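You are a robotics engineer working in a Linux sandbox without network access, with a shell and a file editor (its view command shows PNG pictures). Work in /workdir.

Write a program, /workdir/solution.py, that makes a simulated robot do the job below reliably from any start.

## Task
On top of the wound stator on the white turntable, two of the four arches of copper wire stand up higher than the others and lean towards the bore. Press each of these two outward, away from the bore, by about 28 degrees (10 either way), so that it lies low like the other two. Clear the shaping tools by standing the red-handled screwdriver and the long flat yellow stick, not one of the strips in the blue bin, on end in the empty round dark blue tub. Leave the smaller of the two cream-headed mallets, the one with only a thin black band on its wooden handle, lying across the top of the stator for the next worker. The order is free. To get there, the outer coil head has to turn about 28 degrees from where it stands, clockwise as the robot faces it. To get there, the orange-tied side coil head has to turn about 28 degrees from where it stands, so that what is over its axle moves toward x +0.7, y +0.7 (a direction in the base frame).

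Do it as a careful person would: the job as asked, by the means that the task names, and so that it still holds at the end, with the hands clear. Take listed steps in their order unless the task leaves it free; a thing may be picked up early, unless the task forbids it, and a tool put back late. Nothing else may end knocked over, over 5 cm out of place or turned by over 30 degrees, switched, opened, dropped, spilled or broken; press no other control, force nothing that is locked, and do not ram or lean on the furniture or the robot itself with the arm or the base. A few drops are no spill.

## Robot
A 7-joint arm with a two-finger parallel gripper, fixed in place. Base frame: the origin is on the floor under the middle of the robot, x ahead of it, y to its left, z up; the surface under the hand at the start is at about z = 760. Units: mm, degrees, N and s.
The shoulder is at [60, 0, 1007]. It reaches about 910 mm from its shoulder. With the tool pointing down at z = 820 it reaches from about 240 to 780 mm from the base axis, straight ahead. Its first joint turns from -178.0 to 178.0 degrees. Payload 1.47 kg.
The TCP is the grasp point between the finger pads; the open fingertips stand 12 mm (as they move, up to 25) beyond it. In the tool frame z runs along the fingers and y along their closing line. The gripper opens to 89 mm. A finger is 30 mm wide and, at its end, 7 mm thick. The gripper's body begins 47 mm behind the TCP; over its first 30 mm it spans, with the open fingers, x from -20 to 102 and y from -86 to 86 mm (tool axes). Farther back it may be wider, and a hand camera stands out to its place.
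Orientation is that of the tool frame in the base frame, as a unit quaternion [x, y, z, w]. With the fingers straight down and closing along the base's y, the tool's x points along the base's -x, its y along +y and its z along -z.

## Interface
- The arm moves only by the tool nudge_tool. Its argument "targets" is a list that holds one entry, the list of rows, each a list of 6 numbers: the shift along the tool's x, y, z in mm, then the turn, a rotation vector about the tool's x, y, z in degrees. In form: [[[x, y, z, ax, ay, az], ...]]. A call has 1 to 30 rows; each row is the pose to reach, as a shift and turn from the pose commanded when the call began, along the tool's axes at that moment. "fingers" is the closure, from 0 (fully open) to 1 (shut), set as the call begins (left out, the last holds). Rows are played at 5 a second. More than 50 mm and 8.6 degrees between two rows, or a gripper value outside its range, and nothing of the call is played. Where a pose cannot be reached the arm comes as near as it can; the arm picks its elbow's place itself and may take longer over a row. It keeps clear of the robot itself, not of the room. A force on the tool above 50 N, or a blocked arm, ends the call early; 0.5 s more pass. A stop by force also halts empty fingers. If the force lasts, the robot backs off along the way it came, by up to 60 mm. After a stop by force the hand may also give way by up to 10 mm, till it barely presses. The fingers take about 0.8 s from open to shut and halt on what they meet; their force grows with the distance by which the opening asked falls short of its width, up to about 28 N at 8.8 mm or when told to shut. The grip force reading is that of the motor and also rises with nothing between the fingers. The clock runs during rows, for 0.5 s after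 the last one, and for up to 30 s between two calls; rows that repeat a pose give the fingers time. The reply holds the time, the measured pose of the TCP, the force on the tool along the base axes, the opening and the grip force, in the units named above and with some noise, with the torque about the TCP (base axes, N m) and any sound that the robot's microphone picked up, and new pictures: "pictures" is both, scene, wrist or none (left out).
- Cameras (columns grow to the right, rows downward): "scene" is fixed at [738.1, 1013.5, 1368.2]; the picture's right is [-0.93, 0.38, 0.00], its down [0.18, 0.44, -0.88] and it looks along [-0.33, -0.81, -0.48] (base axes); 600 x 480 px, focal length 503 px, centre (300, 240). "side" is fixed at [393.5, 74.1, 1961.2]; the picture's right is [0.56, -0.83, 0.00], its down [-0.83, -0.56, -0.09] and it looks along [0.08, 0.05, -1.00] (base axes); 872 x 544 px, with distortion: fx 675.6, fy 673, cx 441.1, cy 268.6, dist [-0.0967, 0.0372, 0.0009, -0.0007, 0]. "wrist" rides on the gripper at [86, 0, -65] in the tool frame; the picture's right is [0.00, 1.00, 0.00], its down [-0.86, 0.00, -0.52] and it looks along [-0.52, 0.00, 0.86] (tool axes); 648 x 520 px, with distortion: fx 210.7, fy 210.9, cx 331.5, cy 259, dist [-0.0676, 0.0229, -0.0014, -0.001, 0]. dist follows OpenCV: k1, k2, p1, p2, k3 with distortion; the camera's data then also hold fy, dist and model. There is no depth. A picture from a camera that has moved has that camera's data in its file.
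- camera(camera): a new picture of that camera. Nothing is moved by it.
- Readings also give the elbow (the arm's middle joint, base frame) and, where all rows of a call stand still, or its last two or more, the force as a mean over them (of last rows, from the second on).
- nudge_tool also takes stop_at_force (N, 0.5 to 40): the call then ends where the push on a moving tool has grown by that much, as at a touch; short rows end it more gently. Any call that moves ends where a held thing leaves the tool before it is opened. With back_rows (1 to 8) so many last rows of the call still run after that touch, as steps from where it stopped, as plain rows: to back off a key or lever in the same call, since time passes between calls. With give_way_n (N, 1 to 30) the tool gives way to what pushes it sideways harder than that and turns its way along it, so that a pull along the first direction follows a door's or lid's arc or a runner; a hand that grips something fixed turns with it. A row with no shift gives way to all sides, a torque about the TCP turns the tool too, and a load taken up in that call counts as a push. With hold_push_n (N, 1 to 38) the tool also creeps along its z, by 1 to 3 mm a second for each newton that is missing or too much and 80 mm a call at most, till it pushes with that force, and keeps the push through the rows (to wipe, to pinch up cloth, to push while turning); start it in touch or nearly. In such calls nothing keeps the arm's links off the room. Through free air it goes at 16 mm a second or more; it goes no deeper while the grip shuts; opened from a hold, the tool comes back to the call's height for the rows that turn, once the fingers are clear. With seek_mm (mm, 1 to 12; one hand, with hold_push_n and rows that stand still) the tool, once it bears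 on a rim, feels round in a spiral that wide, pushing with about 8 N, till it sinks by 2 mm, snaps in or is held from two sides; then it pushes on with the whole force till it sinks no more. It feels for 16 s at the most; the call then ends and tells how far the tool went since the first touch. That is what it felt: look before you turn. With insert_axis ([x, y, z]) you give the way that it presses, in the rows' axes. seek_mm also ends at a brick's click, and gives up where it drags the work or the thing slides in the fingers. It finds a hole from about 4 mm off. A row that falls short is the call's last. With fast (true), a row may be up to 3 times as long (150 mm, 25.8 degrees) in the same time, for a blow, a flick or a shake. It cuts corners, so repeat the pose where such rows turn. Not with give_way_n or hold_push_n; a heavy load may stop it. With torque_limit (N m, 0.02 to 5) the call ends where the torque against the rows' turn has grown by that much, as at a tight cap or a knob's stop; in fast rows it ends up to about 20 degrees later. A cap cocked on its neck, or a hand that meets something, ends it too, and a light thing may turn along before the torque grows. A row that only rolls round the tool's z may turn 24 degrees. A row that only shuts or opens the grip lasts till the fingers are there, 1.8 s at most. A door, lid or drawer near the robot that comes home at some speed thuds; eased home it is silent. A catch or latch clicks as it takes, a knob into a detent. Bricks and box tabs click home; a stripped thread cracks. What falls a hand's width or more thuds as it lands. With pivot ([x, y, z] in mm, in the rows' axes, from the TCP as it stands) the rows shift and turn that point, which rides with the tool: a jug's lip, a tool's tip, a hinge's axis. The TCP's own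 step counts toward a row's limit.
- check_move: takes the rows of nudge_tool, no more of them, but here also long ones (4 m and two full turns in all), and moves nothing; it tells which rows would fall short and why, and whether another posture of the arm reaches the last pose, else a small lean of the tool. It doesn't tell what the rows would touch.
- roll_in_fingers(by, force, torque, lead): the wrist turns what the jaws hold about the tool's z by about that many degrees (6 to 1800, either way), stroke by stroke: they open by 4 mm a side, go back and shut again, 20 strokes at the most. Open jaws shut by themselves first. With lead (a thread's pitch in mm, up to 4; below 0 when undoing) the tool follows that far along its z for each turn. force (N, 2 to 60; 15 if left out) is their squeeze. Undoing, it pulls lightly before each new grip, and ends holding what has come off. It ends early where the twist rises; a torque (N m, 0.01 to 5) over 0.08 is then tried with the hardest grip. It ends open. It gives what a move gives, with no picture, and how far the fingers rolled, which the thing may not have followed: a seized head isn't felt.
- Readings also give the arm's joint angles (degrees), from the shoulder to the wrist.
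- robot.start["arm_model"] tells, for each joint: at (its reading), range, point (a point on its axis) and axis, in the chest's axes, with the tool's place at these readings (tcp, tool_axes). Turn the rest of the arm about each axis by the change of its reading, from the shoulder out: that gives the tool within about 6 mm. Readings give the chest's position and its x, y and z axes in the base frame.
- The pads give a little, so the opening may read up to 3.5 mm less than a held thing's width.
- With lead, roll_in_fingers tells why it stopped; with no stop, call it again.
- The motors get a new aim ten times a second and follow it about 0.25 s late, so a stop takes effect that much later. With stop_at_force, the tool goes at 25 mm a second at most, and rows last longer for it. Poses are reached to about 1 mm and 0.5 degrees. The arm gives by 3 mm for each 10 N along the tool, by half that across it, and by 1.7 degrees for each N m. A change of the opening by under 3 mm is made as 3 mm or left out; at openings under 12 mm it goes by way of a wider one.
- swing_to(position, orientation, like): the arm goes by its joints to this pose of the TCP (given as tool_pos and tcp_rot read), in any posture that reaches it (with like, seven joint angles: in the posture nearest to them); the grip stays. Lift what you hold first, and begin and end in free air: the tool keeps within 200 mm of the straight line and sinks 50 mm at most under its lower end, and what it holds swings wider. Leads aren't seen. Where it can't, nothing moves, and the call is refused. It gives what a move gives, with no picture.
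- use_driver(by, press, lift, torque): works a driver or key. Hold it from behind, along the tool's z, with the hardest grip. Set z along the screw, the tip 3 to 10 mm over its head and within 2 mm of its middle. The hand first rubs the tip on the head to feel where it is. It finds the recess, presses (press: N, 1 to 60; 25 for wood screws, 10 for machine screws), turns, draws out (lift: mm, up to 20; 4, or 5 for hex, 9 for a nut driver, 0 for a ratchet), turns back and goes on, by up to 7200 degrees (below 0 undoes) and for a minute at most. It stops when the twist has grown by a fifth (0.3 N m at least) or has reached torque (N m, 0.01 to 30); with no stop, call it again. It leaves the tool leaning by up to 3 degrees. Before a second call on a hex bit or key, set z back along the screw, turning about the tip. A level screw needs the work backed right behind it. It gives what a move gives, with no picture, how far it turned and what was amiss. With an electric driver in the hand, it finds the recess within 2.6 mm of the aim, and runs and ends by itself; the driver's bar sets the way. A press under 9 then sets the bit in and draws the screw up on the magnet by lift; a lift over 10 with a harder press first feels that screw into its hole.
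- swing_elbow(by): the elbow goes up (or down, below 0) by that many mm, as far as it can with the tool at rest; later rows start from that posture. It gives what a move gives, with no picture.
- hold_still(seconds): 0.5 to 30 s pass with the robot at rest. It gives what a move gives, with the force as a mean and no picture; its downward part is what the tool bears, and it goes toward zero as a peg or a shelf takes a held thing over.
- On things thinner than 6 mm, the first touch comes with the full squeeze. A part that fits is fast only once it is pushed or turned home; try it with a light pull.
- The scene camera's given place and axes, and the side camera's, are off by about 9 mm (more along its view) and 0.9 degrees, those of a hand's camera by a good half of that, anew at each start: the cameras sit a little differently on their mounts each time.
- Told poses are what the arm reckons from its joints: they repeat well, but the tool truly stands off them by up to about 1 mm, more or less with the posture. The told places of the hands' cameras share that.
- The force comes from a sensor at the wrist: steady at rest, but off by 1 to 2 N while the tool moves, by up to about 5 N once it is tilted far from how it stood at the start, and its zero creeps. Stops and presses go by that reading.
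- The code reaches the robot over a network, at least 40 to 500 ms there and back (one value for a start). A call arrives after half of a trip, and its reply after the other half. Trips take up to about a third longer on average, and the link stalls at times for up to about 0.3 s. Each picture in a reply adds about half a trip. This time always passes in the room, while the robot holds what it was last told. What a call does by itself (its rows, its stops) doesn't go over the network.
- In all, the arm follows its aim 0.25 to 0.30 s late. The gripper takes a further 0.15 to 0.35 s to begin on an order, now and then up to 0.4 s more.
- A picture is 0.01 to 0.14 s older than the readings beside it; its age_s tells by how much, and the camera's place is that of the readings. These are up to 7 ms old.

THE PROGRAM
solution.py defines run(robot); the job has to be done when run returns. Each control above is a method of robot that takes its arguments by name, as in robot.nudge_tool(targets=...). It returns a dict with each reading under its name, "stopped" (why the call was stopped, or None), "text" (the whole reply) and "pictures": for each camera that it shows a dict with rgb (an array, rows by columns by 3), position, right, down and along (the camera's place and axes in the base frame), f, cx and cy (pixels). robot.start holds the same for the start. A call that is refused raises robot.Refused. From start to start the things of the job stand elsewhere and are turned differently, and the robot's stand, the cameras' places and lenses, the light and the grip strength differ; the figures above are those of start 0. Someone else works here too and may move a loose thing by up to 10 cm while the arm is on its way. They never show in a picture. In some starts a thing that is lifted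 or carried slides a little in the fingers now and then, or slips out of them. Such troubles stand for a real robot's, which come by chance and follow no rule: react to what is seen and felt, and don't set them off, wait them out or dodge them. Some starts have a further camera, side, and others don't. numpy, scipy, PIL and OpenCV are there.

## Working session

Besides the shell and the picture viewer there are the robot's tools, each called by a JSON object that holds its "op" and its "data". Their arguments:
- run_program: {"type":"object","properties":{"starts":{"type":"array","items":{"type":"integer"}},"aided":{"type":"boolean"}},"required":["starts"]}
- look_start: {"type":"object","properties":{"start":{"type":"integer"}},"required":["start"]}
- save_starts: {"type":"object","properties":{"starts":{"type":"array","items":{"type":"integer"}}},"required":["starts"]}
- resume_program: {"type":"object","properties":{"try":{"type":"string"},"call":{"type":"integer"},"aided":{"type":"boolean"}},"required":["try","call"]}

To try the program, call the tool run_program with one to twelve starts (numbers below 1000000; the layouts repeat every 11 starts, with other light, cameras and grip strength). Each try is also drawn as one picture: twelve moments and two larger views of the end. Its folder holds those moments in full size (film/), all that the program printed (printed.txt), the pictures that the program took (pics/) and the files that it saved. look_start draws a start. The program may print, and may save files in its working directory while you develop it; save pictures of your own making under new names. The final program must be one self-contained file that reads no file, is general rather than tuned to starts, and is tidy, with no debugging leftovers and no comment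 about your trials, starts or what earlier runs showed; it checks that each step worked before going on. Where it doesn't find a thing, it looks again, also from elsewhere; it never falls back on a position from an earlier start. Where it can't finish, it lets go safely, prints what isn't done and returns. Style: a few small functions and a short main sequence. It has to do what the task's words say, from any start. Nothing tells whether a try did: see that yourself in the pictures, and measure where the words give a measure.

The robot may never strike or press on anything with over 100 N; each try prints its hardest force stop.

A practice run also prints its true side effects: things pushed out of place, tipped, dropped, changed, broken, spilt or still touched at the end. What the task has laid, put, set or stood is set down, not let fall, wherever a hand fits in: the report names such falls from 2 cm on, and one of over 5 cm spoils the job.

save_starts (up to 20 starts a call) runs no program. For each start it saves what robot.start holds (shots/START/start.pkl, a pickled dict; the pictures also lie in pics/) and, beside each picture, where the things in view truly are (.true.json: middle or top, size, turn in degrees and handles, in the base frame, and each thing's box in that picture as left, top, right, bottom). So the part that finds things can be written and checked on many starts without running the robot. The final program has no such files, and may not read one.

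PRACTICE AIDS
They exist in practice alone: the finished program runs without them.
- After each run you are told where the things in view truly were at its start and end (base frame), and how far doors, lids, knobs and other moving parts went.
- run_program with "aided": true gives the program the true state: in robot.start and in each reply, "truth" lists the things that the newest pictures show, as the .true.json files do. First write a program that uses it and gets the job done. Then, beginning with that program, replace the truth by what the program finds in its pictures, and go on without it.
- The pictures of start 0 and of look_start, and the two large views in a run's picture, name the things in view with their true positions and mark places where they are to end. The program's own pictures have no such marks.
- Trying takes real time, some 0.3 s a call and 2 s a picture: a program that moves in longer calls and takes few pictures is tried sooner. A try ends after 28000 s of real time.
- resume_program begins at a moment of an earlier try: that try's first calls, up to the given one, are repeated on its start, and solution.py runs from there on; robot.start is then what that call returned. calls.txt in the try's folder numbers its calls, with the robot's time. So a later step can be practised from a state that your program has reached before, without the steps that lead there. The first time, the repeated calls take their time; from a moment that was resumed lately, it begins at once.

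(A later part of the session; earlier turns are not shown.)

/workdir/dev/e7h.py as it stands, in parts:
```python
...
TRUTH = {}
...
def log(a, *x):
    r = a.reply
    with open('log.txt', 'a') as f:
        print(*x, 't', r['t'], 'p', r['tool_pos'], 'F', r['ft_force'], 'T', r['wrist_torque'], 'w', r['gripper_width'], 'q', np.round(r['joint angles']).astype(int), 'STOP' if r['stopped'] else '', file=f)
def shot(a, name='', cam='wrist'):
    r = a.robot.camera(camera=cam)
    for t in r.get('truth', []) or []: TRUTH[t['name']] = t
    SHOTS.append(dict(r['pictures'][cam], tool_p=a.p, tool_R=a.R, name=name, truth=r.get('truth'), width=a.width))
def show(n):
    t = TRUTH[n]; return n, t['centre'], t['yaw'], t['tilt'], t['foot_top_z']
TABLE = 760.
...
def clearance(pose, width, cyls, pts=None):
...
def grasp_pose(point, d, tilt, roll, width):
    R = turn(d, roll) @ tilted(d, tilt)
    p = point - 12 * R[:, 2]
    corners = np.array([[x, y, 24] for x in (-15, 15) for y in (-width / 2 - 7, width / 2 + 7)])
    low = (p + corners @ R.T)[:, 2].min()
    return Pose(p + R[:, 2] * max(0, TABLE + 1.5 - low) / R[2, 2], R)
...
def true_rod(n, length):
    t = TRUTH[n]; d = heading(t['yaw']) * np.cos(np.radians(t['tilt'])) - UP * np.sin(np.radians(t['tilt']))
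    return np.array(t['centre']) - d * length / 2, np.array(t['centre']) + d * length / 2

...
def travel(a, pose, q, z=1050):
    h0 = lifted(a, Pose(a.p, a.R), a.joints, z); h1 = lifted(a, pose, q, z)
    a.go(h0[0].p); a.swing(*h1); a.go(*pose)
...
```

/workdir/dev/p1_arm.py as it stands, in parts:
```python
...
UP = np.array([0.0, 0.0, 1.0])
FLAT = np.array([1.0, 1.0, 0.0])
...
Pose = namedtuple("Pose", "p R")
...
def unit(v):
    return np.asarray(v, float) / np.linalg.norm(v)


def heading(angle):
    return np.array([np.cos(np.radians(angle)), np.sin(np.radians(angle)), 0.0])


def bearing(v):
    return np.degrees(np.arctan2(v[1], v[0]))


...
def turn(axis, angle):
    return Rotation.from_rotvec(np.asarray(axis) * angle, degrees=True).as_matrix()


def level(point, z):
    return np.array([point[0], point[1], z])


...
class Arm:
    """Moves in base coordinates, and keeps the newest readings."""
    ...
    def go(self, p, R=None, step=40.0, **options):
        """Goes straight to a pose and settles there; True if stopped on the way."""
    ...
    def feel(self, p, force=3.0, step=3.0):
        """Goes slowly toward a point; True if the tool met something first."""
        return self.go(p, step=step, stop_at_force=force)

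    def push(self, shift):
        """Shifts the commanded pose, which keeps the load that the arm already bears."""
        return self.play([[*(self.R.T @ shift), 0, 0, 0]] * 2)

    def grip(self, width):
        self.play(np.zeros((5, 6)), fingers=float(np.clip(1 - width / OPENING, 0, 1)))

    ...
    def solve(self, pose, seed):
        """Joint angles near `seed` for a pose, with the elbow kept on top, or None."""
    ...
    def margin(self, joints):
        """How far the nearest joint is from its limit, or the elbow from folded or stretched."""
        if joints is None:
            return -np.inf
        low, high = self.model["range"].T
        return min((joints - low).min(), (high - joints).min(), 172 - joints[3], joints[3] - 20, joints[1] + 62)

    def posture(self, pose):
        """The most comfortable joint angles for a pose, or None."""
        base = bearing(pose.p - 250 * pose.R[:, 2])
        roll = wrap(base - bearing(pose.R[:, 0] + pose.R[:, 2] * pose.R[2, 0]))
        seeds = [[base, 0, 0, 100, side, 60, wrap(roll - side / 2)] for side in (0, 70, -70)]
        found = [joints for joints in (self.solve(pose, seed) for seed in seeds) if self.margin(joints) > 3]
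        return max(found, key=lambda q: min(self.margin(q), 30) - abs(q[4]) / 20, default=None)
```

```bash
cd /workdir; cat dev/cal0.py; echo ------; cat dev/st0.py; echo -----; cat dev/e5.py; echo ----; cat dev/e2.py; cat mont.py; nproc
```

```text
import sys, pickle, time, itertools, numpy as np, cv2
from scipy.spatial.transform import Rotation as Rot
from scipy.optimize import least_squares
def pose(pic, fix):
    R = np.column_stack([pic['right'], pic['down'], pic['along']])
    return pic['position'] + R @ fix[:3], R @ Rot.from_rotvec(fix[3:6], degrees=True).as_matrix()
def project(pic, fix, P):
    c, R = pose(pic, fix)
    q = (P - c) @ R
    z = np.maximum(q[..., 2], 1e-3)
    x, y = np.clip(q[..., 0] / z, -9, 9), np.clip(q[..., 1] / z, -9, 9)
    k1, k2, p1, p2, k3 = pic['dist']
    r2 = x * x + y * y
    s = 1 + r2 * (k1 + r2 * (k2 + r2 * k3))
    u = x * s + 2 * p1 * x * y + p2 * (r2 + 2 * x * x)
    v = y * s + p1 * (r2 + 2 * y * y) + 2 * p2 * x * y
    return np.stack([u * pic['f'] + pic['cx'], v * pic['fy'] + pic['cy']], -1)
def grid(c, half, res, z):
    g = np.arange(-half, half, res)
    X, Y = np.meshgrid(c[0] + g, c[1] + g)
    return np.dstack([X, Y, np.full_like(X, z)])
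def sample(pic, fix, P, img=None):
    uv = project(pic, fix, P).astype(np.float32)
    return cv2.remap(pic['rgb'] if img is None else img, uv[..., 0], uv[..., 1], cv2.INTER_CUBIC)
def rays(pic, uv):
    K = np.array([[pic['f'], 0, pic['cx']], [0, pic['fy'], pic['cy']], [0, 0, 1]])
    n = cv2.undistortPointsIter(uv.reshape(-1, 1, 2).astype(float), K, np.array(pic['dist']), None, None, (3, 30, 1e-6))[:, 0]
    r = np.column_stack([n, np.ones(len(n))])
    return r / np.linalg.norm(r, axis=1)[:, None]
def free_mask():
    m = np.full((520, 648), 255, np.uint8)
    cv2.fillPoly(m, [np.array([[0, 400], [150, 340], [200, 275], [275, 275], [275, 400], [390, 400], [390, 275], [465, 275], [515, 340], [648, 400], [648, 520], [0, 520]])], 0)
    return m
def features(pic, z=765):
    zero = np.zeros(6)
    c = pic['position']
    res = (c[2] - z) / 300
    P = grid(c, 450 * res, res, z)
    g = cv2.cvtColor(sample(pic, zero, P), cv2.COLOR_RGB2GRAY)
    g = (255 * (g / 255.) ** 0.6).astype(np.uint8)
    m = cv2.erode(sample(pic, zero, P, free_mask()), np.ones((9, 9)))
    kp, des = cv2.SIFT_create(1500, contrastThreshold=0.02).detectAndCompute(g, m)
    xy = (np.array([k.pt for k in kp]) - 0.25) * res + P[0, 0, :2]
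    W = np.column_stack([xy, np.full(len(xy), z)])
    R = np.column_stack([pic['right'], pic['down'], pic['along']])
    r = (W - c) @ R
    return r / np.linalg.norm(r, axis=1)[:, None], des, xy, np.array([k.angle for k in kp])
def meet(A, B, ra, rb, fix):
    (ca, Ra), (cb, Rb) = pose(A, fix), pose(B, fix)
    a, b, w = ra @ Ra.T, rb @ Rb.T, cb - ca
    n = np.cross(a, b); nn = (n * n).sum(1) + 1e-9
    s, t = (np.cross(w, b) * n).sum(1) / nn, (np.cross(w, a) * n).sum(1) / nn
    e = w / np.linalg.norm(w)
    err = (n @ e) / np.sqrt((np.cross(a, e) ** 2).sum(1) + (np.cross(b, e) ** 2).sum(1))
    return (ca + a * s[:, None] + cb + b * t[:, None]) / 2, err * 210
def calibrate(pics, verbose=False):
    F = [features(p) for p in pics]
    pairs = []
    for i, j in itertools.combinations(range(len(pics)), 2):
        if np.linalg.norm(pics[i]['position'] - pics[j]['position']) < 40: continue
        M = cv2.BFMatcher().knnMatch(F[i][1], F[j][1], k=2)
        M = np.array([(m.queryIdx, m.trainIdx) for m, n in M if m.distance < 0.75 * n.distance])
        if len(M) == 0: continue
        ok = (np.linalg.norm(F[i][2][M[:, 0]] - F[j][2][M[:, 1]], axis=1) < 60) & (np.abs((F[i][3][M[:, 0]] - F[j][3][M[:, 1]] + 180) % 360 - 180) < 25)
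        M = M[ok]
        if len(M): pairs.append((pics[i], pics[j], F[i][0][M[:, 0]], F[j][0][M[:, 1]]))
    def res(fix): return np.concatenate([meet(*p, fix)[1] for p in pairs] + [fix / [12, 12, 12, 1, 1, 1]])
    fix = np.zeros(6)
    for sc in (3, 0.5): s = least_squares(res, fix, loss='cauchy', f_scale=sc); fix = s.x
    e = res(fix)[:-6]
    Z = np.concatenate([meet(*p, fix)[0] for p in pairs])[np.abs(e) < 1, 2]
    z = 760
    for w in (15, 8, 4, 3, 3): z = np.median(Z[np.abs(Z - z) < w])
    sd = np.sqrt(np.diag(np.linalg.inv(s.jac.T @ s.jac))) * .5
    print('n', len(e), 'med', np.median(np.abs(e)).round(2), 'fix', fix.round(2), 'sd', sd.round(2), 'table', z.round(1))
    return fix
if __name__ == '__main__':
    for f in sys.argv[1:]:
        S = pickle.load(open(f + '/shots.pkl', 'rb'))
        print(f)
        for idx in ([0, 1, 2, 3], [1,2,3,4,5,6,7,8], [4, 5, 6, 7, 8], range(9), range(13)):
            t = time.time(); calibrate([S[i] for i in idx]); 
        print(time.time() - t)
------
import sys; sys.path.insert(0,'dev'); sys.path.insert(0,'.')
from cal0 import *
from mont import mont
def copper(img):
    f = img.astype(np.float32) + 3
    return np.clip((f[..., 0] / f.sum(-1) - 0.40) / 0.08, 0, 1)
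def sweep(pics, fix, c, half, res, zs, win=3):
    best = []
    cols = []
    for z in zs:
        P = grid(c, half, res, z)
        I = np.array([sample(p, fix, P).astype(np.float32) for p in pics])
        L = np.log(I + 12)
        g = L.mean(-1)
        g = np.array([x - cv2.GaussianBlur(x, (0, 0), 4) for x in g])
        ch = L[..., 0] - L[..., 1]
        cost = np.abs(g - g.mean(0)).mean(0) + np.abs(ch - ch.mean(0)).mean(0)
        best.append(cv2.GaussianBlur(cost, (0, 0), win)); cols.append(I.mean(0))
    best = np.array(best); k = best.argmin(0)
    col = np.take_along_axis(np.array(cols), k[None, ..., None], 0)[0]
    return zs[k], best.min(0), col
if __name__ == '__main__':
  ims = []
  for f in sys.argv[1:]:
    S = pickle.load(open(f + '/shots.pkl', 'rb'))
    fix = calibrate(S[:9])
    T = {t['name']: t for s in S for t in s['truth']}
    c = (np.array(T['orange-tied side coil head']['pivot']) + np.array(T['untied side coil head']['pivot'])) / 2
    H, cost, col = sweep(S[4:9], fix, c, 90, 0.75, np.arange(930, 1010, 1.))
    col = col.clip(0, 255).astype(np.uint8)
    h = cv2.applyColorMap(((H - 930) * 255 / 80).astype(np.uint8), cv2.COLORMAP_TURBO)
    hm = h * (copper(col) > .5)[..., None]
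    ims += [cv2.resize(x, None, fx=2, fy=2, interpolation=cv2.INTER_NEAREST) for x in (col[..., ::-1], h, hm.astype(np.uint8))]
    np.savez(f + '/H.npz', H=H, col=col, cost=cost, c=c)
  mont(ims, 'v/a.png', 3)
-----
def run(robot):
    a = Arm(robot)
    T = a.truth
    S = (np.array(T['orange-tied side coil head']['pivot']) + np.array(T['untied side coil head']['pivot'])) / 2 * [1, 1, 0]
    b = bearing(S)
    a.go(a.p * [1, 1, 0] + UP * 1220)
    cam = robot.start['pictures']['scene']
    P = cam['position'] + cam['along'] * 720; P[2] = 1020
    v = unit((cam['position'] - P) * [1, 1, 0])
    a.swing(P + UP * 100, tilted(v, 0), like=[bearing(P), 0, 0, 100, 0, 80, 0]); a.go(P, tilted(v, 0), hold=2)
    for f in (0, 0.5, 0.6, 0.7, 1.):
        a.grip(f); a.log('grip', f)
        if f != 0.6: a.shot('front%.1f' % f, 'scene')
    a.go(P, tilted(np.cross(v, UP), 0), hold=2); a.shot('side', 'scene')
    a.go(P + UP * 100)
    def ang(): 
        a.shot(); return [T[n]['now'] for n in ('outer coil head', 'orange-tied side coil head', 'inner coil head', 'untied side coil head')], T['wound stator']['centre'], T['turntable']['now'] if 'turntable' in T else None
    def push(d, n=3): a.note(robot.nudge_tool(targets=[[[*map(float, a.R.T @ d), 0., 0., 0.]] * n]))
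    for n, r0, out in (('outer coil head', 52, 0.7), ('orange-tied side coil head', 42, 0.7)):
        e = unit((np.array(T[n]['pivot']) - S) * [1, 1, 0])
        x = e if abs(wrap(bearing(e) - b)) < 90 else -e
        R = tilted(x, 0)
        a.swing(S + UP * 1100, R, like=[b, 0, 0, 100, 0, 80, -wrap(bearing(x) - b)]); a.log('swing')
        a.go(S + e * r0 + UP * 1025, R, hold=2); a.log('in')
        a.go(S + e * r0 + UP * 995, R, step=2, stop_at_force=2.); a.log('touch')
        for k in range(14):
            push((e * out - UP) * 3)
            F = np.array(a.last['ft_force'])
            a.log(n[:5], k, 'r', round(float((a.p - S) @ e), 1), 'z', a.p[2], 'Fr', round(float(F @ e), 1), 'Fz', F[2], ang())
            if T[n]['now'] > -1 or a.last['stopped']: break
        push(UP * 15 - e * 8); push(UP * 30); a.log('back', ang())
    a.go(S + UP * 1100, R)
    a.dump()
----
def view(c, dist, yaw, tilt):
    """camera at dist from c, looking at it"""
    d = heading(np.degrees(np.arctan2(c[1], c[0])) + yaw)
    R = tilted(d, tilt)
    along = R @ np.array([-0.518, 0, 0.855])
    return np.asarray(c, float) - dist * along - R @ np.array([86., 0, -65]), R
def run(robot):
    a = Arm(robot)
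    T = a.truth
    a.shots.append(dict(robot.start['pictures']['wrist'], tool_p=a.p, tool_R=a.R, name='start', truth=robot.start['truth'], width=88.8))
    a.go(a.p * [1, 1, 0] + UP * 1250)
    first = True
    for b, yaw, tilt in ((-35, 25, 31), (0, 0, 40), (35, -25, 31)):
        p, R = view(heading(b) * (500 + (tilt - 31) * 8) + UP * 760, 560, yaw, tilt)
        if first: a.swing(p, R, like=[b, -20, 0, 110, 0, 60, 0]); first = False
        else: a.go(p, R)
        a.say('survey', np.round(a.p - p, 1)); a.shot('survey')
    S = (np.array(T['orange-tied side coil head']['pivot']) + np.array(T['untied side coil head']['pivot'])) / 2 + UP * 20
    for dist, yaw, tilt in ((230, -90, 11), (200, 0, 11), (200, 90, 11), (200, 0, 51), (190, 0, 31)):
        p, R = view(S, dist, yaw, tilt)
        a.go(p, R); a.say('stator', np.round(a.p - p, 1)); a.shot('stator')
    for n in ('small nylon mallet', 'dark blue tub', 'red screwdriver', 'yellow slot stick'):
        c = np.array(T[n]['centre'])
        if n.startswith('dark') or n.startswith('small'): a.go(a.p * [1, 1, 0] + UP * 1110)
        a.go(*view(c, 440, 0, 31))
        p, R = view(c, 340, 0, 31)
        a.go(p, R); a.say(n, np.round(a.p - p, 1)); a.shot(n)
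    a.go(a.p + UP * 80)
    a.dump()
import sys, cv2, numpy as np
def mont(files, out, cols, scale=1.0, labels=None):
    ims=[cv2.imread(f) if isinstance(f,str) else f for f in files]
    h=max(i.shape[0] for i in ims); w=max(i.shape[1] for i in ims)
    rows=(len(ims)+cols-1)//cols
    M=np.zeros((rows*h,cols*w,3),np.uint8)
    for k,i in enumerate(ims):
        i=i.copy()
        if labels: cv2.putText(i,str(labels[k]),(5,20),0,0.6,(0,255,255),2)
        M[k//cols*h:k//cols*h+i.shape[0],k%cols*w:k%cols*w+i.shape[1]]=i
    if scale!=1: M=cv2.resize(M,None,fx=scale,fy=scale,interpolation=cv2.INTER_AREA if scale<1 else cv2.INTER_CUBIC)
    cv2.imwrite(out,M)
2
```

View /workdir/start0/pics/000_side.png

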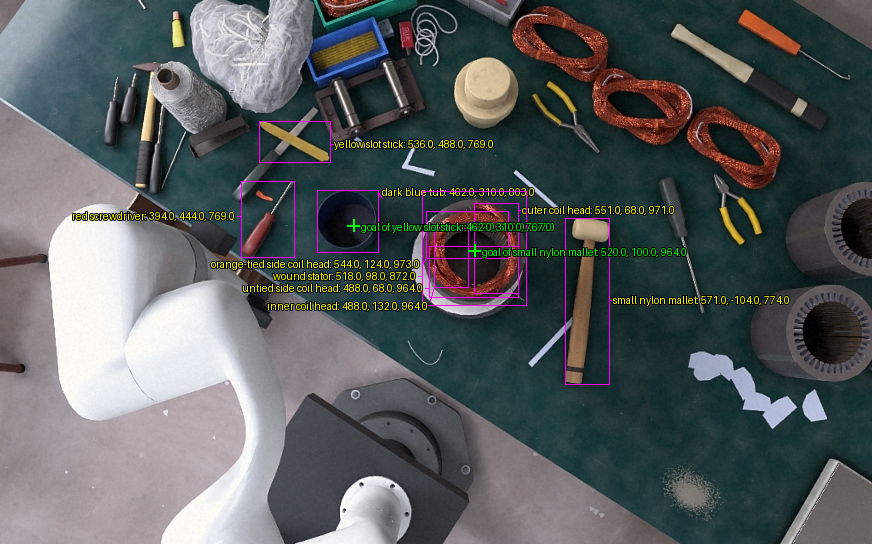

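```bash
cd /workdir; cat dev/shots.py; python dev/shots.py runs/003_start3; head -60 all.txt | cut -c1-200
```

```text
import sys; sys.path.insert(0,'.')
from mont import *
import pickle
S=pickle.load(open(sys.argv[1]+'/shots.pkl','rb'))
if len(sys.argv)>2: S=[S[i] for i in eval(sys.argv[2]) if i < len(S)]
mont([s['rgb'][...,::-1] for s in S],'v/a.png',5,labels=[s['name'] for s in S],scale=0.6)
== start 0 [304.5, 308.0, 1220.4] [0.001, 1.0, 0.0, 0.001] [50.3, -9.1, 1.1, 84.3, 0.1, 104.8, -128.5] [0.0, 0.1, 1006.9] ['scene', 'wrist', 'side']
     scene [ 738.1 1013.5 1368.2] [-0.3341 -0.8137 -0.4757] 503.0 (480, 600, 3)
     wrist [ 218.5  308.3 1285. ] [ 0.5179 -0.0024 -0.8554] 210.7 (520, 648, 3)
     side [ 393.5   74.1 1961.2] [ 0.0774  0.052  -0.9956] 675.6 (544, 872, 3)
   dark blue tub {'centre': [462.0, 310.0, 803.0], 'size': [100.0, 98.0, 85.0], 'yaw': 91.0, 'tilt': 0, 'foot_top_z': [760.0, 845.0]}
   inner coil head {'centre': [488.0, 132.0, 964.0], 'axis': [-0.71, -0.71, 0.0], 'pivot': [492.0, 128.0, 946.0], 'now': -0.0}
   orange-tied side coil head {'centre': [544.0, 124.0, 973.0], 'axis': [-0.71, 0.71, 0.0], 'pivot': [535.0, 115.0, 946.0], 'now': -28.0}
   outer coil head {'centre': [551.0, 68.0, 971.0], 'axis': [0.71, 0.71, 0.0], 'pivot': [542.0, 79.0, 946.0], 'now': -28.0}
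   red screwdriver {'centre': [394.0, 444.0, 769.0], 'size': [155.0, 24.0, 23.0], 'yaw': 2.0, 'tilt': 2, 'foot_top_z': [755.0, 784.0]}
   small nylon mallet {'centre': [571.0, -104.0, 774.0], 'size': [291.0, 60.0, 38.0], 'yaw': -154.0, 'tilt': 3, 'foot_top_z': [748.0, 800.0]}
   untied side coil head {'centre': [488.0, 68.0, 964.0], 'axis': [0.71, -0.71, 0.0], 'pivot': [505.0, 85.0, 946.0], 'now': -0.0}
   wound stator {'centre': [518.0, 98.0, 872.0], 'size': [177.0, 157.0, 182.0], 'yaw': -135.0, 'tilt': 0, 'foot_top_z': [782.0, 963.0]}
   yellow slot stick {'centre': [536.0, 488.0, 769.0], 'size': [145.0, 19.0, 3.0], 'yaw': -85.0, 'tilt': 6, 'foot_top_z': [760.0, 778.0]}
== start 1 [390.4, 24.9, 1148.6] [0.002, 1.0, 0.0, 0.001] [-76.3, -49.2, 43.2, 108.9, 33.1, 108.0, 146.8] [0.1, 0.1, 1006.9] ['scene', 'wrist', 'side']
     scene [1323.2  131.4 1271.7] [-0.9427  0.0637 -0.3274] 576.4 (480, 600, 3)
     wrist [ 304.    25.4 1213.3] [ 0.5183 -0.0027 -0.8552] 210.7 (520, 648, 3)
     side [ 292.7  369.3 1906. ] [ 0.0889 -0.1735 -0.9808] 594.6 (544, 872, 3)
   dark blue tub {'centre': [453.0, 377.0, 803.0], 'size': [100.0, 98.0, 85.0], 'yaw': -88.0, 'tilt': 0, 'foot_top_z': [760.0, 845.0]}
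   inner coil head {'centre': [438.0, 182.0, 964.0], 'axis': [-0.71, -0.71, 0.0], 'pivot': [442.0, 178.0, 946.0], 'now': -0.0}
   insulation paper strip {'centre': [432.0, -49.0, 760.0], 'corners': [[490.0, -56.0, 760.0], [376.0, -33.0, 760.0], [375.0, -42.0, 760.0], [488.0, -65.0, 760.0]], 'top_z': 760.0, 'own_corners': [[37
   orange-tied side coil head {'centre': [494.0, 174.0, 973.0], 'axis': [-0.71, 0.71, 0.0], 'pivot': [485.0, 165.0, 946.0], 'now': -28.0}
   outer coil head {'centre': [501.0, 118.0, 971.0], 'axis': [0.71, 0.71, 0.0], 'pivot': [492.0, 129.0, 946.0], 'now': -28.0}
   red screwdriver {'centre': [311.0, 441.0, 769.0], 'size': [155.0, 24.0, 23.0], 'yaw': -123.0, 'tilt': 2, 'foot_top_z': [755.0, 784.0]}
   small nylon mallet {'centre': [521.0, -54.0, 774.0], 'size': [291.0, 60.0, 38.0], 'yaw': -154.0, 'tilt': 3, 'foot_top_z': [748.0, 800.0]}
   thread offcut {'centre': [290.0, 127.0, 761.0], 'corners': [[314.0, 106.0, 761.0], [295.0, 166.0, 761.0], [289.0, 156.0, 761.0], [291.0, 104.0, 761.0]], 'top_z': 761.0}
   turntable {'centre': [470.0, 150.0, 776.0], 'handles': [[370.0, 150.0, 776.0]], 'axis': [0.0, 0.0, 1.0], 'pivot': [470.0, 150.0, 760.0], 'now': 0.0}
   turntable base {'centre': [470.0, 150.0, 765.0], 'size': [176.0, 176.0, 10.0], 'yaw': -90.0, 'tilt': 0, 'foot_top_z': [760.0, 770.0]}
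   untied side coil head {'centre': [438.0, 118.0, 964.0], 'axis': [0.71, -0.71, 0.0], 'pivot': [455.0, 135.0, 946.0], 'now': -0.0}
   wound stator {'centre': [468.0, 148.0, 872.0], 'size': [177.0, 157.0, 182.0], 'yaw': -135.0, 'tilt': 0, 'foot_top_z': [782.0, 963.0]}
   yellow slot stick {'centre': [486.0, 538.0, 769.0], 'size': [145.0, 19.0, 3.0], 'yaw': -85.0, 'tilt': 6, 'foot_top_z': [760.0, 778.0]}
== start 2 [376.2, -28.6, 1136.7] [0.0, 1.0, -0.001, 0.0] [-80.8, -50.0, 40.9, 113.5, 31.4, 105.9, 137.8] [0.1, 0.1, 1007.0] ['scene', 'wrist', 'side']
     scene [-377.9  605.7 1250.1] [ 0.8764 -0.364  -0.3154] 590.3 (480, 600, 3)
     wrist [ 290.6  -28.4 1201.2] [ 0.5183 -0.0017 -0.8552] 210.7 (520, 648, 3)
     side [ 224.4  305.2 1907.5] [ 0.1998 -0.092  -0.9755] 675.6 (544, 872, 3)
   dark blue tub {'centre': [430.0, 360.0, 803.0], 'size': [100.0, 98.0, 85.0], 'yaw': -90.0, 'tilt': 0, 'foot_top_z': [760.0, 845.0]}
   inner coil head {'centre': [438.0, 182.0, 964.0], 'axis': [-0.71, -0.71, 0.0], 'pivot': [442.0, 178.0, 946.0], 'now': -0.0}
   insulation paper strip {'centre': [432.0, -49.0, 760.0], 'corners': [[490.0, -56.0, 760.0], [376.0, -33.0, 760.0], [375.0, -42.0, 760.0], [488.0, -65.0, 760.0]], 'top_z': 760.0, 'own_corners': [[37
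   orange-tied side coil head {'centre': [494.0, 174.0, 973.0], 'axis': [-0.71, 0.71, 0.0], 'pivot': [485.0, 165.0, 946.0], 'now': -28.0}
   outer coil head {'centre': [501.0, 118.0, 971.0], 'axis': [0.71, 0.71, 0.0], 'pivot': [492.0, 128.0, 946.0], 'now': -28.0}
   red screwdriver {'centre': [304.0, 431.0, 769.0], 'size': [155.0, 24.0, 23.0], 'yaw': 66.0, 'tilt': 2, 'foot_top_z': [755.0, 784.0]}
   small nylon mallet {'centre': [521.0, -54.0, 774.0], 'size': [291.0, 60.0, 38.0], 'yaw': -154.0, 'tilt': 3, 'foot_top_z': [748.0, 800.0]}
   thread offcut {'centre': [290.0, 127.0, 761.0], 'corners': [[314.0, 106.0, 761.0], [295.0, 166.0, 761.0], [289.0, 156.0, 761.0], [291.0, 104.0, 761.0]], 'top_z': 761.0}
   turntable {'centre': [470.0, 150.0, 776.0], 'handles': [[370.0, 150.0, 776.0]], 'axis': [0.0, 0.0, 1.0], 'pivot': [470.0, 150.0, 760.0], 'now': 0.0}
   turntable base {'centre': [470.0, 150.0, 765.0], 'size': [176.0, 176.0, 10.0], 'yaw': -90.0, 'tilt': 0, 'foot_top_z': [760.0, 770.0]}
   untied side coil head {'centre': [438.0, 118.0, 964.0], 'axis': [0.71, -0.71, 0.0], 'pivot': [455.0, 135.0, 946.0], 'now': -0.0}
   wound stator {'centre': [468.0, 148.0, 872.0], 'size': [177.0, 157.0, 182.0], 'yaw': -135.0, 'tilt': 0, 'foot_top_z': [782.0, 963.0]}
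   yellow slot stick {'centre': [486.0, 537.0, 769.0], 'size': [145.0, 19.0, 3.0], 'yaw': -85.0, 'tilt': 6, 'foot_top_z': [760.0, 778.0]}
== start 3 [377.9, 27.8, 1132.6] [0.0, 1.0, -0.001, 0.002] [73.2, -45.6, -39.3, 114.8, -27.8, 101.9, -142.8] [0.2, -0.1, 1007.1] ['scene', 'wrist', 'side']
     scene [ 847.4 -934.2 1335.1] [-0.3508  0.8181 -0.4556] 528.6 (480, 600, 3)
     wrist [ 291.8   28.3 1196.7] [ 0.5201 -0.003  -0.8541] 210.7 (520, 648, 3)
     side [ 764.4  -97.  1925. ] [-0.2511 -0.0612 -0.966 ] 532.5 (544, 872, 3)
   dark blue tub {'centre': [629.0, -49.0, 803.0], 'size': [100.0, 98.0, 85.0], 'yaw': -135.0, 'tilt': 0, 'foot_top_z': [760.0, 845.0]}
   inner coil head {'centre': [509.0, -181.0, 964.0], 'axis': [-1.0, 0.0, 0.0], 'pivot': [509.0, -187.0, 946.0], 'now': -0.0}
   orange-tied side coil head {'centre': [543.0, -226.0, 973.0], 'axis': [0.0, 1.0, 0.0], 'pivot': [530.0, -226.0, 946.0], 'now': -28.0}
   outer coil head {'centre': [509.0, -271.0, 971.0], 'axis': [1.0, 0.0, 0.0], 'pivot': [509.0, -257.0, 946.0], 'now': -28.0}
   red screwdriver {'centre': [576.0, 37.0, 769.0], 'size': [155.0, 24.0, 23.0], 'yaw': -119.0, 'tilt': 2, 'foot_top_z': [755.0, 784.0]}
   small nylon mallet {'centre': [401.0, -407.0, 774.0], 'size': [291.0, 60.0, 38.0], 'yaw': 161.0, 'tilt': 3, 'foot_top_z': [748.0, 800.0]}
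   thread offcut {'centre': [365.0, -115.0, 761.0], 'corners': [[368.0, -147.0, 761.0], [397.0, -92.0, 761.0], [385.0, -94.0, 761.0], [350.0, -132.0, 761.0]], 'top_z': 761.0}
   untied side coil head {'centre': [464.0, -226.0, 964.0], 'axis': [0.0, -1.0, 0.0], 'pivot': [488.0, -226.0, 946.0], 'now': -0.0}
   wound stator {'centre': [506.0, -226.0, 872.0], 'size': [177.0, 157.0, 182.0], 'yaw': -180.0, 'tilt': 0, 'foot_top_z': [782.0, 963.0]}
```

View /workdir/v/a.png

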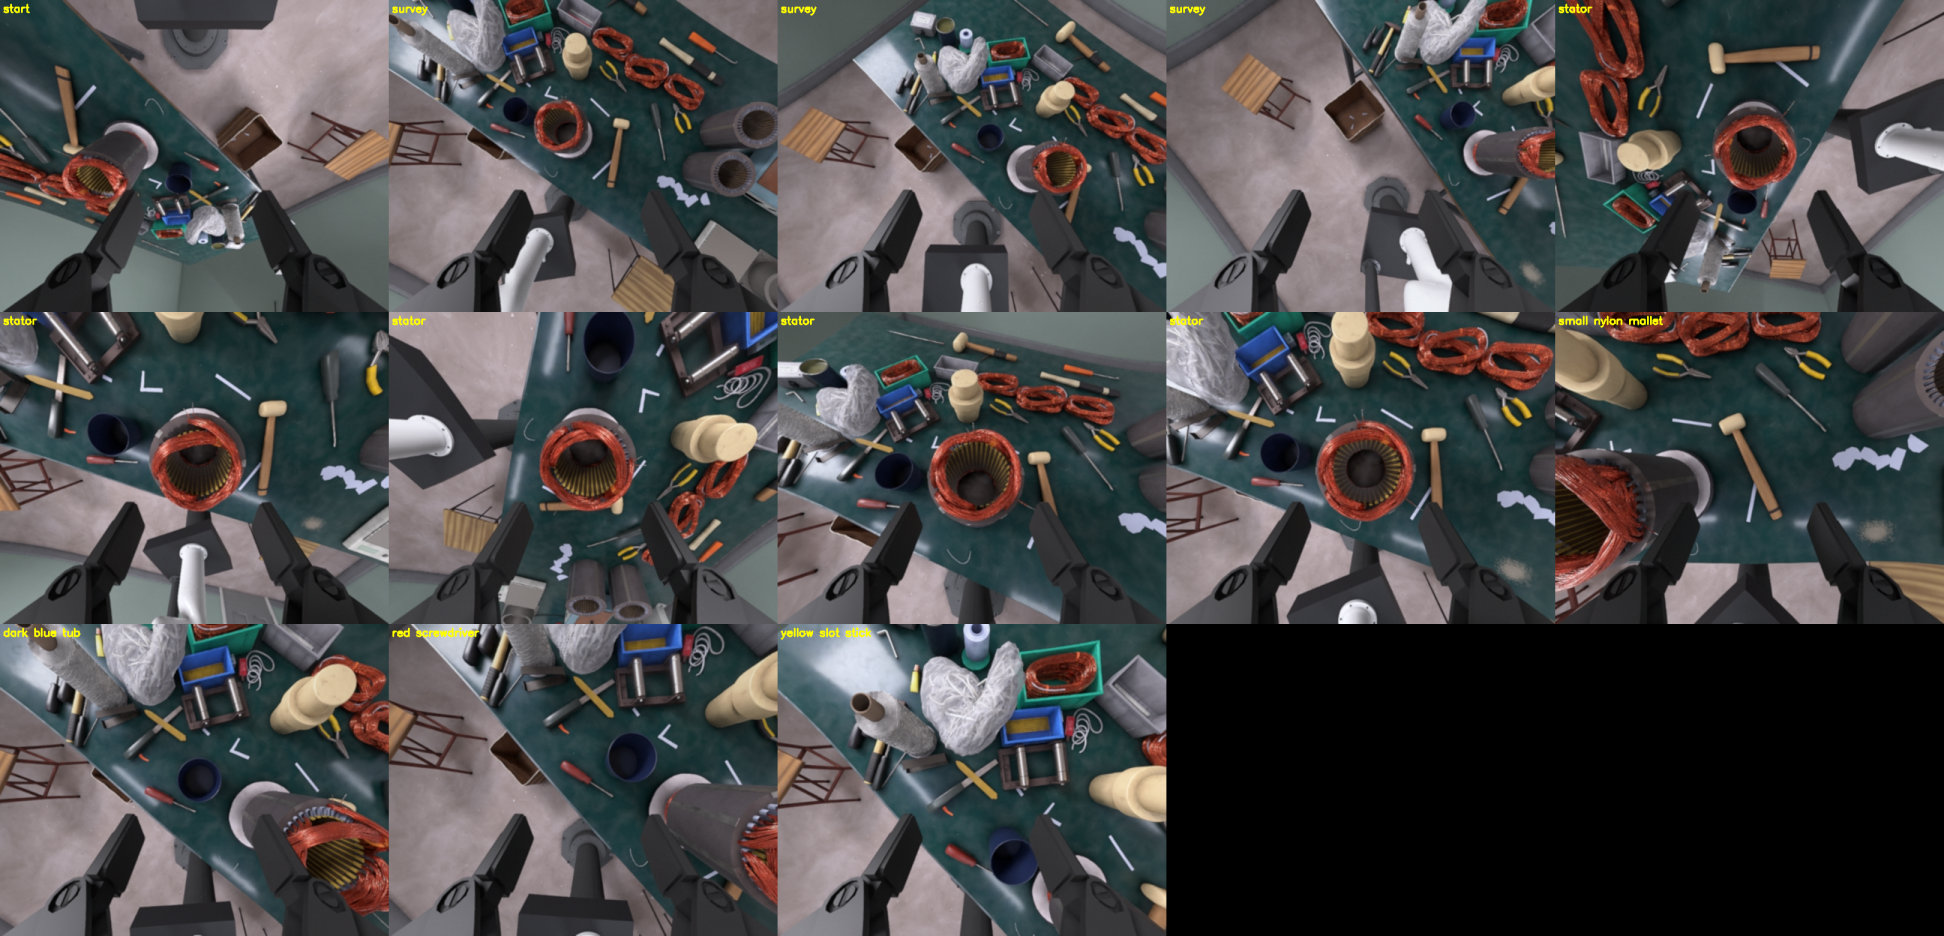

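```bash
cd /workdir; cut -c1-260 runs/008_start5/log.txt; python - <<'E'
import pickle,numpy as np
for s in range(11):
    import json,glob
    T={}
    for f in glob.glob(f'shots/{s}/pics/*.true.json'):
        j=json.load(open(f)); j=j if isinstance(j,list) else j.get('things',j)
        for t in j: T[t['name']]=t
    print(s,[(n[:6],[int(x) for x in T[n]['centre'][:2]],T[n].get('yaw')) for n in ('wound stator','dark blue tub','red screwdriver','yellow slot stick','small nylon mallet') if n in T])
E
```

```text
red screwdriver grasp clear 31 tilt 35 place 27 0 lean 7 gamma 46 az 0 [ 50.   4.   0. 133. -76.  35. -67.] t 3.8 p [292.5, 251.5, 1219.7] F [0.1, 0.3, -0.1] T [-0.05, 0.02, -0.01] w 45.6 q [  45  -19    1   93    0  105 -133] 
down t 18.4 p [332.5, 431.6, 790.1] F [0.1, 0.0, 0.2] T [0.01, 0.03, -0.01] w 45.6 q [ 64  48  -1  77 -11  88 163] 
grip t 20.8 p [332.5, 431.6, 790.2] F [0.2, 0.2, 0.1] T [-0.01, 0.05, -0.02] w 23.8 q [ 64  48  -1  77 -11  88 163] 
lift t 23.0 p [332.6, 431.5, 849.6] F [0.2, 0.2, -0.6] T [0.0, 0.04, -0.02] w 23.8 q [ 64  43  -1  75 -11  95 161] 
('red screwdriver', [451.0, 348.0, 950.0], 179.0, 83, [872.0, 1029.0]) t 32.9 p [440.5, 348.7, 1014.0] F [0.2, 0.0, -0.8] T [-0.01, 0.04, 0.01] w 23.8 q [ 52  -8   1 130 -57  43 -88] 
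touch 0.5 t 38.6 p [440.1, 348.6, 904.8] F [0.4, -0.2, 0.2] T [0.0, 0.02, 0.03] w 23.8 q [ 49   3   2 134 -76  35 -66] STOP
touch 0.9 t 43.1 p [451.7, 347.9, 905.2] F [-0.1, -0.2, 0.4] T [0.0, 0.07, 0.03] w 23.8 q [ 49   4   1 133 -76  34 -67] STOP
('red screwdriver', [462.0, 348.0, 841.0], 176.0, 83, [763.0, 920.0]) ('dark blue tub', [425.0, 348.0, 804.0], -19.0, 2, [759.0, 849.0]) t 43.1 p [451.7, 347.9, 905.2] F [-0.1, -0.2, 0.4] T [0.0, 0.07, 0.03] w 23.8 q [ 49   4   1 133 -76  34 -67] STOP
('red screwdriver', [435.0, 350.0, 823.0], 175.0, 49, [756.0, 889.0]) t 45.9 p [451.7, 347.9, 905.2] F [0.2, -0.2, 0.4] T [0.0, 0.07, 0.04] w 44.9 q [ 49   4   1 133 -76  34 -67] 
('red screwdriver', [435.0, 350.0, 823.0], 175.0, 49, [756.0, 889.0]) t 48.7 p [445.4, 348.6, 978.4] F [-0.1, 0.1, 0.4] T [-0.03, 0.04, -0.01] w 44.9 q [ 49  -5   2 132 -63  38 -82] 
yellow slot stick grasp clear 17 tilt 30 place 26 90 lean 17 gamma 56 az 32 [  50.    4.    0.  138. -138.   22.  -45.] t 48.7 p [445.4, 348.6, 978.4] F [-0.1, 0.1, 0.4] T [-0.03, 0.04, -0.01] w 44.9 q [ 49  -5   2 132 -63  38 -82] 
down t 59.8 p [490.7, 489.4, 790.2] F [0.0, 0.0, 0.6] T [-0.06, 0.0, 0.01] w 44.9 q [ 37  39   9 100  40  28 -85] 
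grip t 62.4 p [490.6, 489.4, 790.3] F [0.2, -0.1, 0.6] T [-0.05, 0.04, 0.02] w 18.3 q [ 37  39   9 100  40  28 -85] 
lift t 64.5 p [489.9, 489.8, 850.0] F [0.4, 0.1, 0.0] T [-0.04, 0.06, 0.03] w 18.3 q [ 38  32   7 100  36  34 -80] 
('yellow slot stick', [424.0, 379.0, 943.0], 91.0, 79, [872.0, 1015.0]) t 72.4 p [403.6, 377.1, 992.3] F [0.2, 0.0, -0.1] T [-0.02, 0.03, 0.02] w 18.3 q [  41  -11    3  139 -107   10  -81] 
touch -0.1 t 78.4 p [403.9, 376.2, 882.1] F [0.2, -0.2, 0.3] T [0.0, 0.06, 0.07] w 18.3 q [  45    3    4  139 -140   22  -44] STOP
touch 0.7 t 83.0 p [404.0, 387.5, 882.9] F [0.1, -0.9, 0.5] T [-0.01, 0.01, 0.05] w 18.3 q [  46    4    4  138 -138   22  -46] STOP
('yellow slot stick', [423.0, 389.0, 834.0], 88.0, 78, [763.0, 906.0]) ('dark blue tub', [416.0, 353.0, 805.0], -28.0, 3, [759.0, 850.0]) t 83.0 p [404.0, 387.5, 882.9] F [0.1, -0.9, 0.5] T [-0.01, 0.01, 0.05] w 18.3 q [  46    4    4  138 -138   22  -46] STOP
('yellow slot stick', [426.0, 363.0, 816.0], 70.0, 45, [763.0, 869.0]) t 85.9 p [404.2, 387.6, 883.0] F [0.1, -0.3, 0.0] T [0.0, 0.01, 0.06] w 44.9 q [  46    4    4  138 -138   22  -46] 
('yellow slot stick', [426.0, 363.0, 816.0], 70.0, 45, [763.0, 869.0]) t 88.6 p [389.5, 395.9, 951.9] F [0.0, 0.0, 0.3] T [-0.03, 0.04, 0.03] w 44.9 q [  45   -6    5  138 -119   16  -65] 
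('red screwdriver', [425.0, 350.0, 823.0], 166.0, 50, [755.0, 890.0]) ('yellow slot stick', [426.0, 363.0, 816.0], 70.0, 45, [763.0, 869.0]) t 90.7 p [389.7, 396.0, 1059.3] F [0.2, -0.1, 0.2] T [-0.02, 0.04, 0.04] w 44.9 q [  44  -18    4  139  -74   12 -111] 
free t 122.7 p [560.9, -33.5, 828.2] F [0.3, 0.0, 0.3] T [-0.01, 0.05, 0.01] w 49.5 q [ -4  17   0 120   0  43 -30] 
grip t 129.0 p [561.8, -33.9, 788.7] F [-0.9, 0.1, 0.3] T [0.05, 0.08, 0.01] w 24.6 q [ -4  22   0 121   0  38 -30] 
lift [-0.9  -0.44 -0.  ] t 132.9 p [562.2, -33.6, 848.3] F [0.4, -0.2, -1.6] T [0.02, 0.05, 0.01] w 24.6 q [ -4  15   0 119   0  46 -30] 
('small nylon mallet', [520.0, -54.0, 833.0], -154.0, 3, [807.0, 860.0]) t 132.9 p [562.2, -33.6, 848.3] F [0.4, -0.2, -1.6] T [0.02, 0.05, 0.01] w 24.6 q [ -4  15   0 119   0  46 -30] 
0 [('wound ', [518, 98], -135.0), ('dark b', [462, 310], 91.0), ('red sc', [394, 444], 2.0), ('yellow', [536, 488], -85.0), ('small ', [571, -104], -154.0)]
1 [('wound ', [468, 148], -135.0), ('dark b', [453, 377], -88.0), ('red sc', [311, 441], -123.0), ('yellow', [486, 538], -85.0), ('small ', [521, -54], -154.0)]
2 [('wound ', [468, 148], -135.0), ('dark b', [430, 360], -90.0), ('red sc', [304, 431], 66.0), ('yellow', [486, 537], -85.0), ('small ', [521, -54], -154.0)]
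3 [('wound ', [506, -226], -180.0), ('dark b', [629, -49], -135.0), ('red sc', [576, 37], -119.0), ('yellow', [794, 37], -130.0), ('small ', [401, -407], 161.0)]
4 [('wound ', [435, -368], -180.0), ('dark b', [555, -214], 148.0), ('red sc', [482, -84], -134.0), ('yellow', [724, -105], -130.0), ('small ', [330, -548], 161.0)]
5 [('wound ', [468, 148], -135.0), ('dark b', [423, 348], -18.0), ('red sc', [326, 371], -96.0), ('yellow', [486, 537], -85.0), ('small ', [521, -54], -154.0)]
6 [('wound ', [365, -438], -180.0), ('dark b', [487, -219], 59.0), ('red sc', [468, -112], 48.0), ('yellow', [653, -175], -130.0), ('small ', [259, -619], 161.0)]
7 [('wound ', [418, 98], -135.0), ('dark b', [362, 326], -11.0), ('red sc', [245, 263], -69.0), ('yellow', [436, 487], -85.0), ('small ', [471, -104], -154.0)]
8 [('wound ', [435, -226], -180.0), ('dark b', [535, -35], -106.0), ('red sc', [570, 103], -46.0), ('yellow', [724, 37], -130.0), ('small ', [330, -407], 161.0)]
9 [('wound ', [506, -297], -180.0), ('dark b', [629, -120], -135.0), ('red sc', [548, -17], -148.0), ('yellow', [794, -34], -130.0), ('small ', [401, -478], 161.0)]
10 [('wound ', [518, 148], -135.0), ('dark b', [455, 331], -90.0), ('red sc', [338, 334], -113.0), ('yellow', [536, 537], -85.0), ('small ', [571, -54], -154.0)]
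```

```bash
cd /workdir; cat > dev/e9.py <<'E'
def stands2(arm, grasp, top, foot, tub, lean, rho, cyls, pts, width, spins):
    f, u = grasp.R.T @ (foot - grasp.p), grasp.R.T @ unit(top - foot)
    offset = 47 - rho - 82 * np.tan(np.radians(lean))
    base = Rotation.align_vectors([UP], [u])[0].as_matrix()
    base = turn(UP, -bearing(base[:, 2])) @ base
    out = []
    for phi, spin in itertools.product(range(0, 360, 15), spins):
        R = turn(heading(phi + 90), lean) @ turn(UP, spin + phi) @ base
        pose = Pose(level(tub + offset * heading(phi), TABLE + 4) - R @ f, R)
        out.append((min(clearance(pose, width, cyls, pts), 20) - 10 * R[2, 2] - 10 * pose.R[:, 2] @ -unit(tub * FLAT), phi, spin, pose))
    out.sort(key=lambda x: -x[0])
    for s, phi, spin, pose in out:
        q = arm.posture(pose)
        if arm.margin(q) > 12 and arm.margin(arm.solve(Pose(pose.p + UP * 120, pose.R), q)) > 8: return s, phi, spin, pose, q, pose.R @ u
def main(robot):
    a = Arm(robot)
    for t in robot.start['truth']: TRUTH[t['name']] = t
    S = (np.array(TRUTH['orange-tied side coil head']['pivot']) + np.array(TRUTH['untied side coil head']['pivot'])) / 2
    tub = np.array(TRUTH['dark blue tub']['centre'])
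    ls, lk, sp = {462: (23, 10, (0, 180)), 453: (8, 17, (0, 180)), 430: (14, 6, (90, 270))}[int(tub[0])]
    cyls = [(level(S, 992), 80), (level(tub, 845), 50)]
    a.go(level(a.p, 1220)); a.grip(45)
    pts = None
    for n, length, tilts, lean, rho, spins in (('yellow slot stick', 145, (25,), lk, 2.5, (180,)), ('red screwdriver', 155, (25, 15), ls, 10, sp)):
        tub = np.array(TRUTH['dark blue tub']['centre'])
        top, foot = true_rod(n, length)
        if 'stick' in n: top, foot = foot, top
        d = unit((foot - top) * FLAT)
        G = [grasp_pose(top + unit(foot - top) * (30 if 'red' in n else 38), d, t, 0, 40) for t in tilts]
        g = max(G, key=lambda g: min(10, clearance(g, 45, cyls), a.margin(a.posture(g))))
        s, phi, spin, pose, q, u = stands2(a, g, top, foot, tub, lean, rho, cyls, pts, 45, spins)
        log(a, n, 'place', round(s), 'phi', phi, 'spin', spin, 'lean', round(lean), 'gamma', round(np.degrees(np.arccos(-pose.R[2, 2]))), 'az', round(bearing(pose.R[:, 2])), 'clear', round(clearance(pose, 45, cyls, pts)), q.round())
        travel(a, Pose(g.p + UP * 40, g.R), a.posture(g))
        shot(a, 'pre'); a.feel(g.p, 4)
        a.grip(0)
        a.go(a.p + UP * 10, step=5); a.go(a.p + UP * 50, step=15); log(a, 'lift'); shot(a, 'lift')
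        e = heading(phi)
        hover = Pose(pose.p + UP * 110 - 8 * e, pose.R)
        travel(a, hover, q, 1000); shot(a, 'hover')
        a.go(pose.p + UP * 15 - 8 * e, pose.R, step=15); a.feel(a.p - UP * 30, 3, step=2); log(a, 'touch', round(a.p[2] - pose.p[2], 1))
        a.push(UP * 1.5); shot(a, 'in')
        t0, f0 = true_rod(n, length)
        tub = np.array(TRUTH['dark blue tub']['centre'])
        rim = t0 + (f0 - t0) * (845 - t0[2]) / (f0[2] - t0[2])
        want = tub + e * (47 - rho - 0.7)
        log(a, show(n), show('dark blue tub'), 'corr', ((want - rim) * FLAT).round(1))
        a.go(a.p + (want - rim) * FLAT, step=3); a.feel(a.p - UP * 6, 2, step=1)
        shot(a, 'touch'); log(a, show(n), show('dark blue tub'))
        a.grip(a.width + 5); shot(a, 'open'); log(a, 'bit', show(n))
        a.grip(45); shot(a, 'open'); log(a, 'open', show(n))
        a.go(a.p + u * 60 - 20 * a.R[:, 2], step=12); shot(a, 'off'); log(a, 'off', show(n))
        robot.hold_still(seconds=20); shot(a, 'off', 'scene'); log(a, 'late', show(n))
        t0, f0 = true_rod(n, length); pts = np.linspace(t0, f0, 15)
E
cat dev/p1_arm.py dev/e7h.py dev/e9.py > solution.py
```

```text
(no output)
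```

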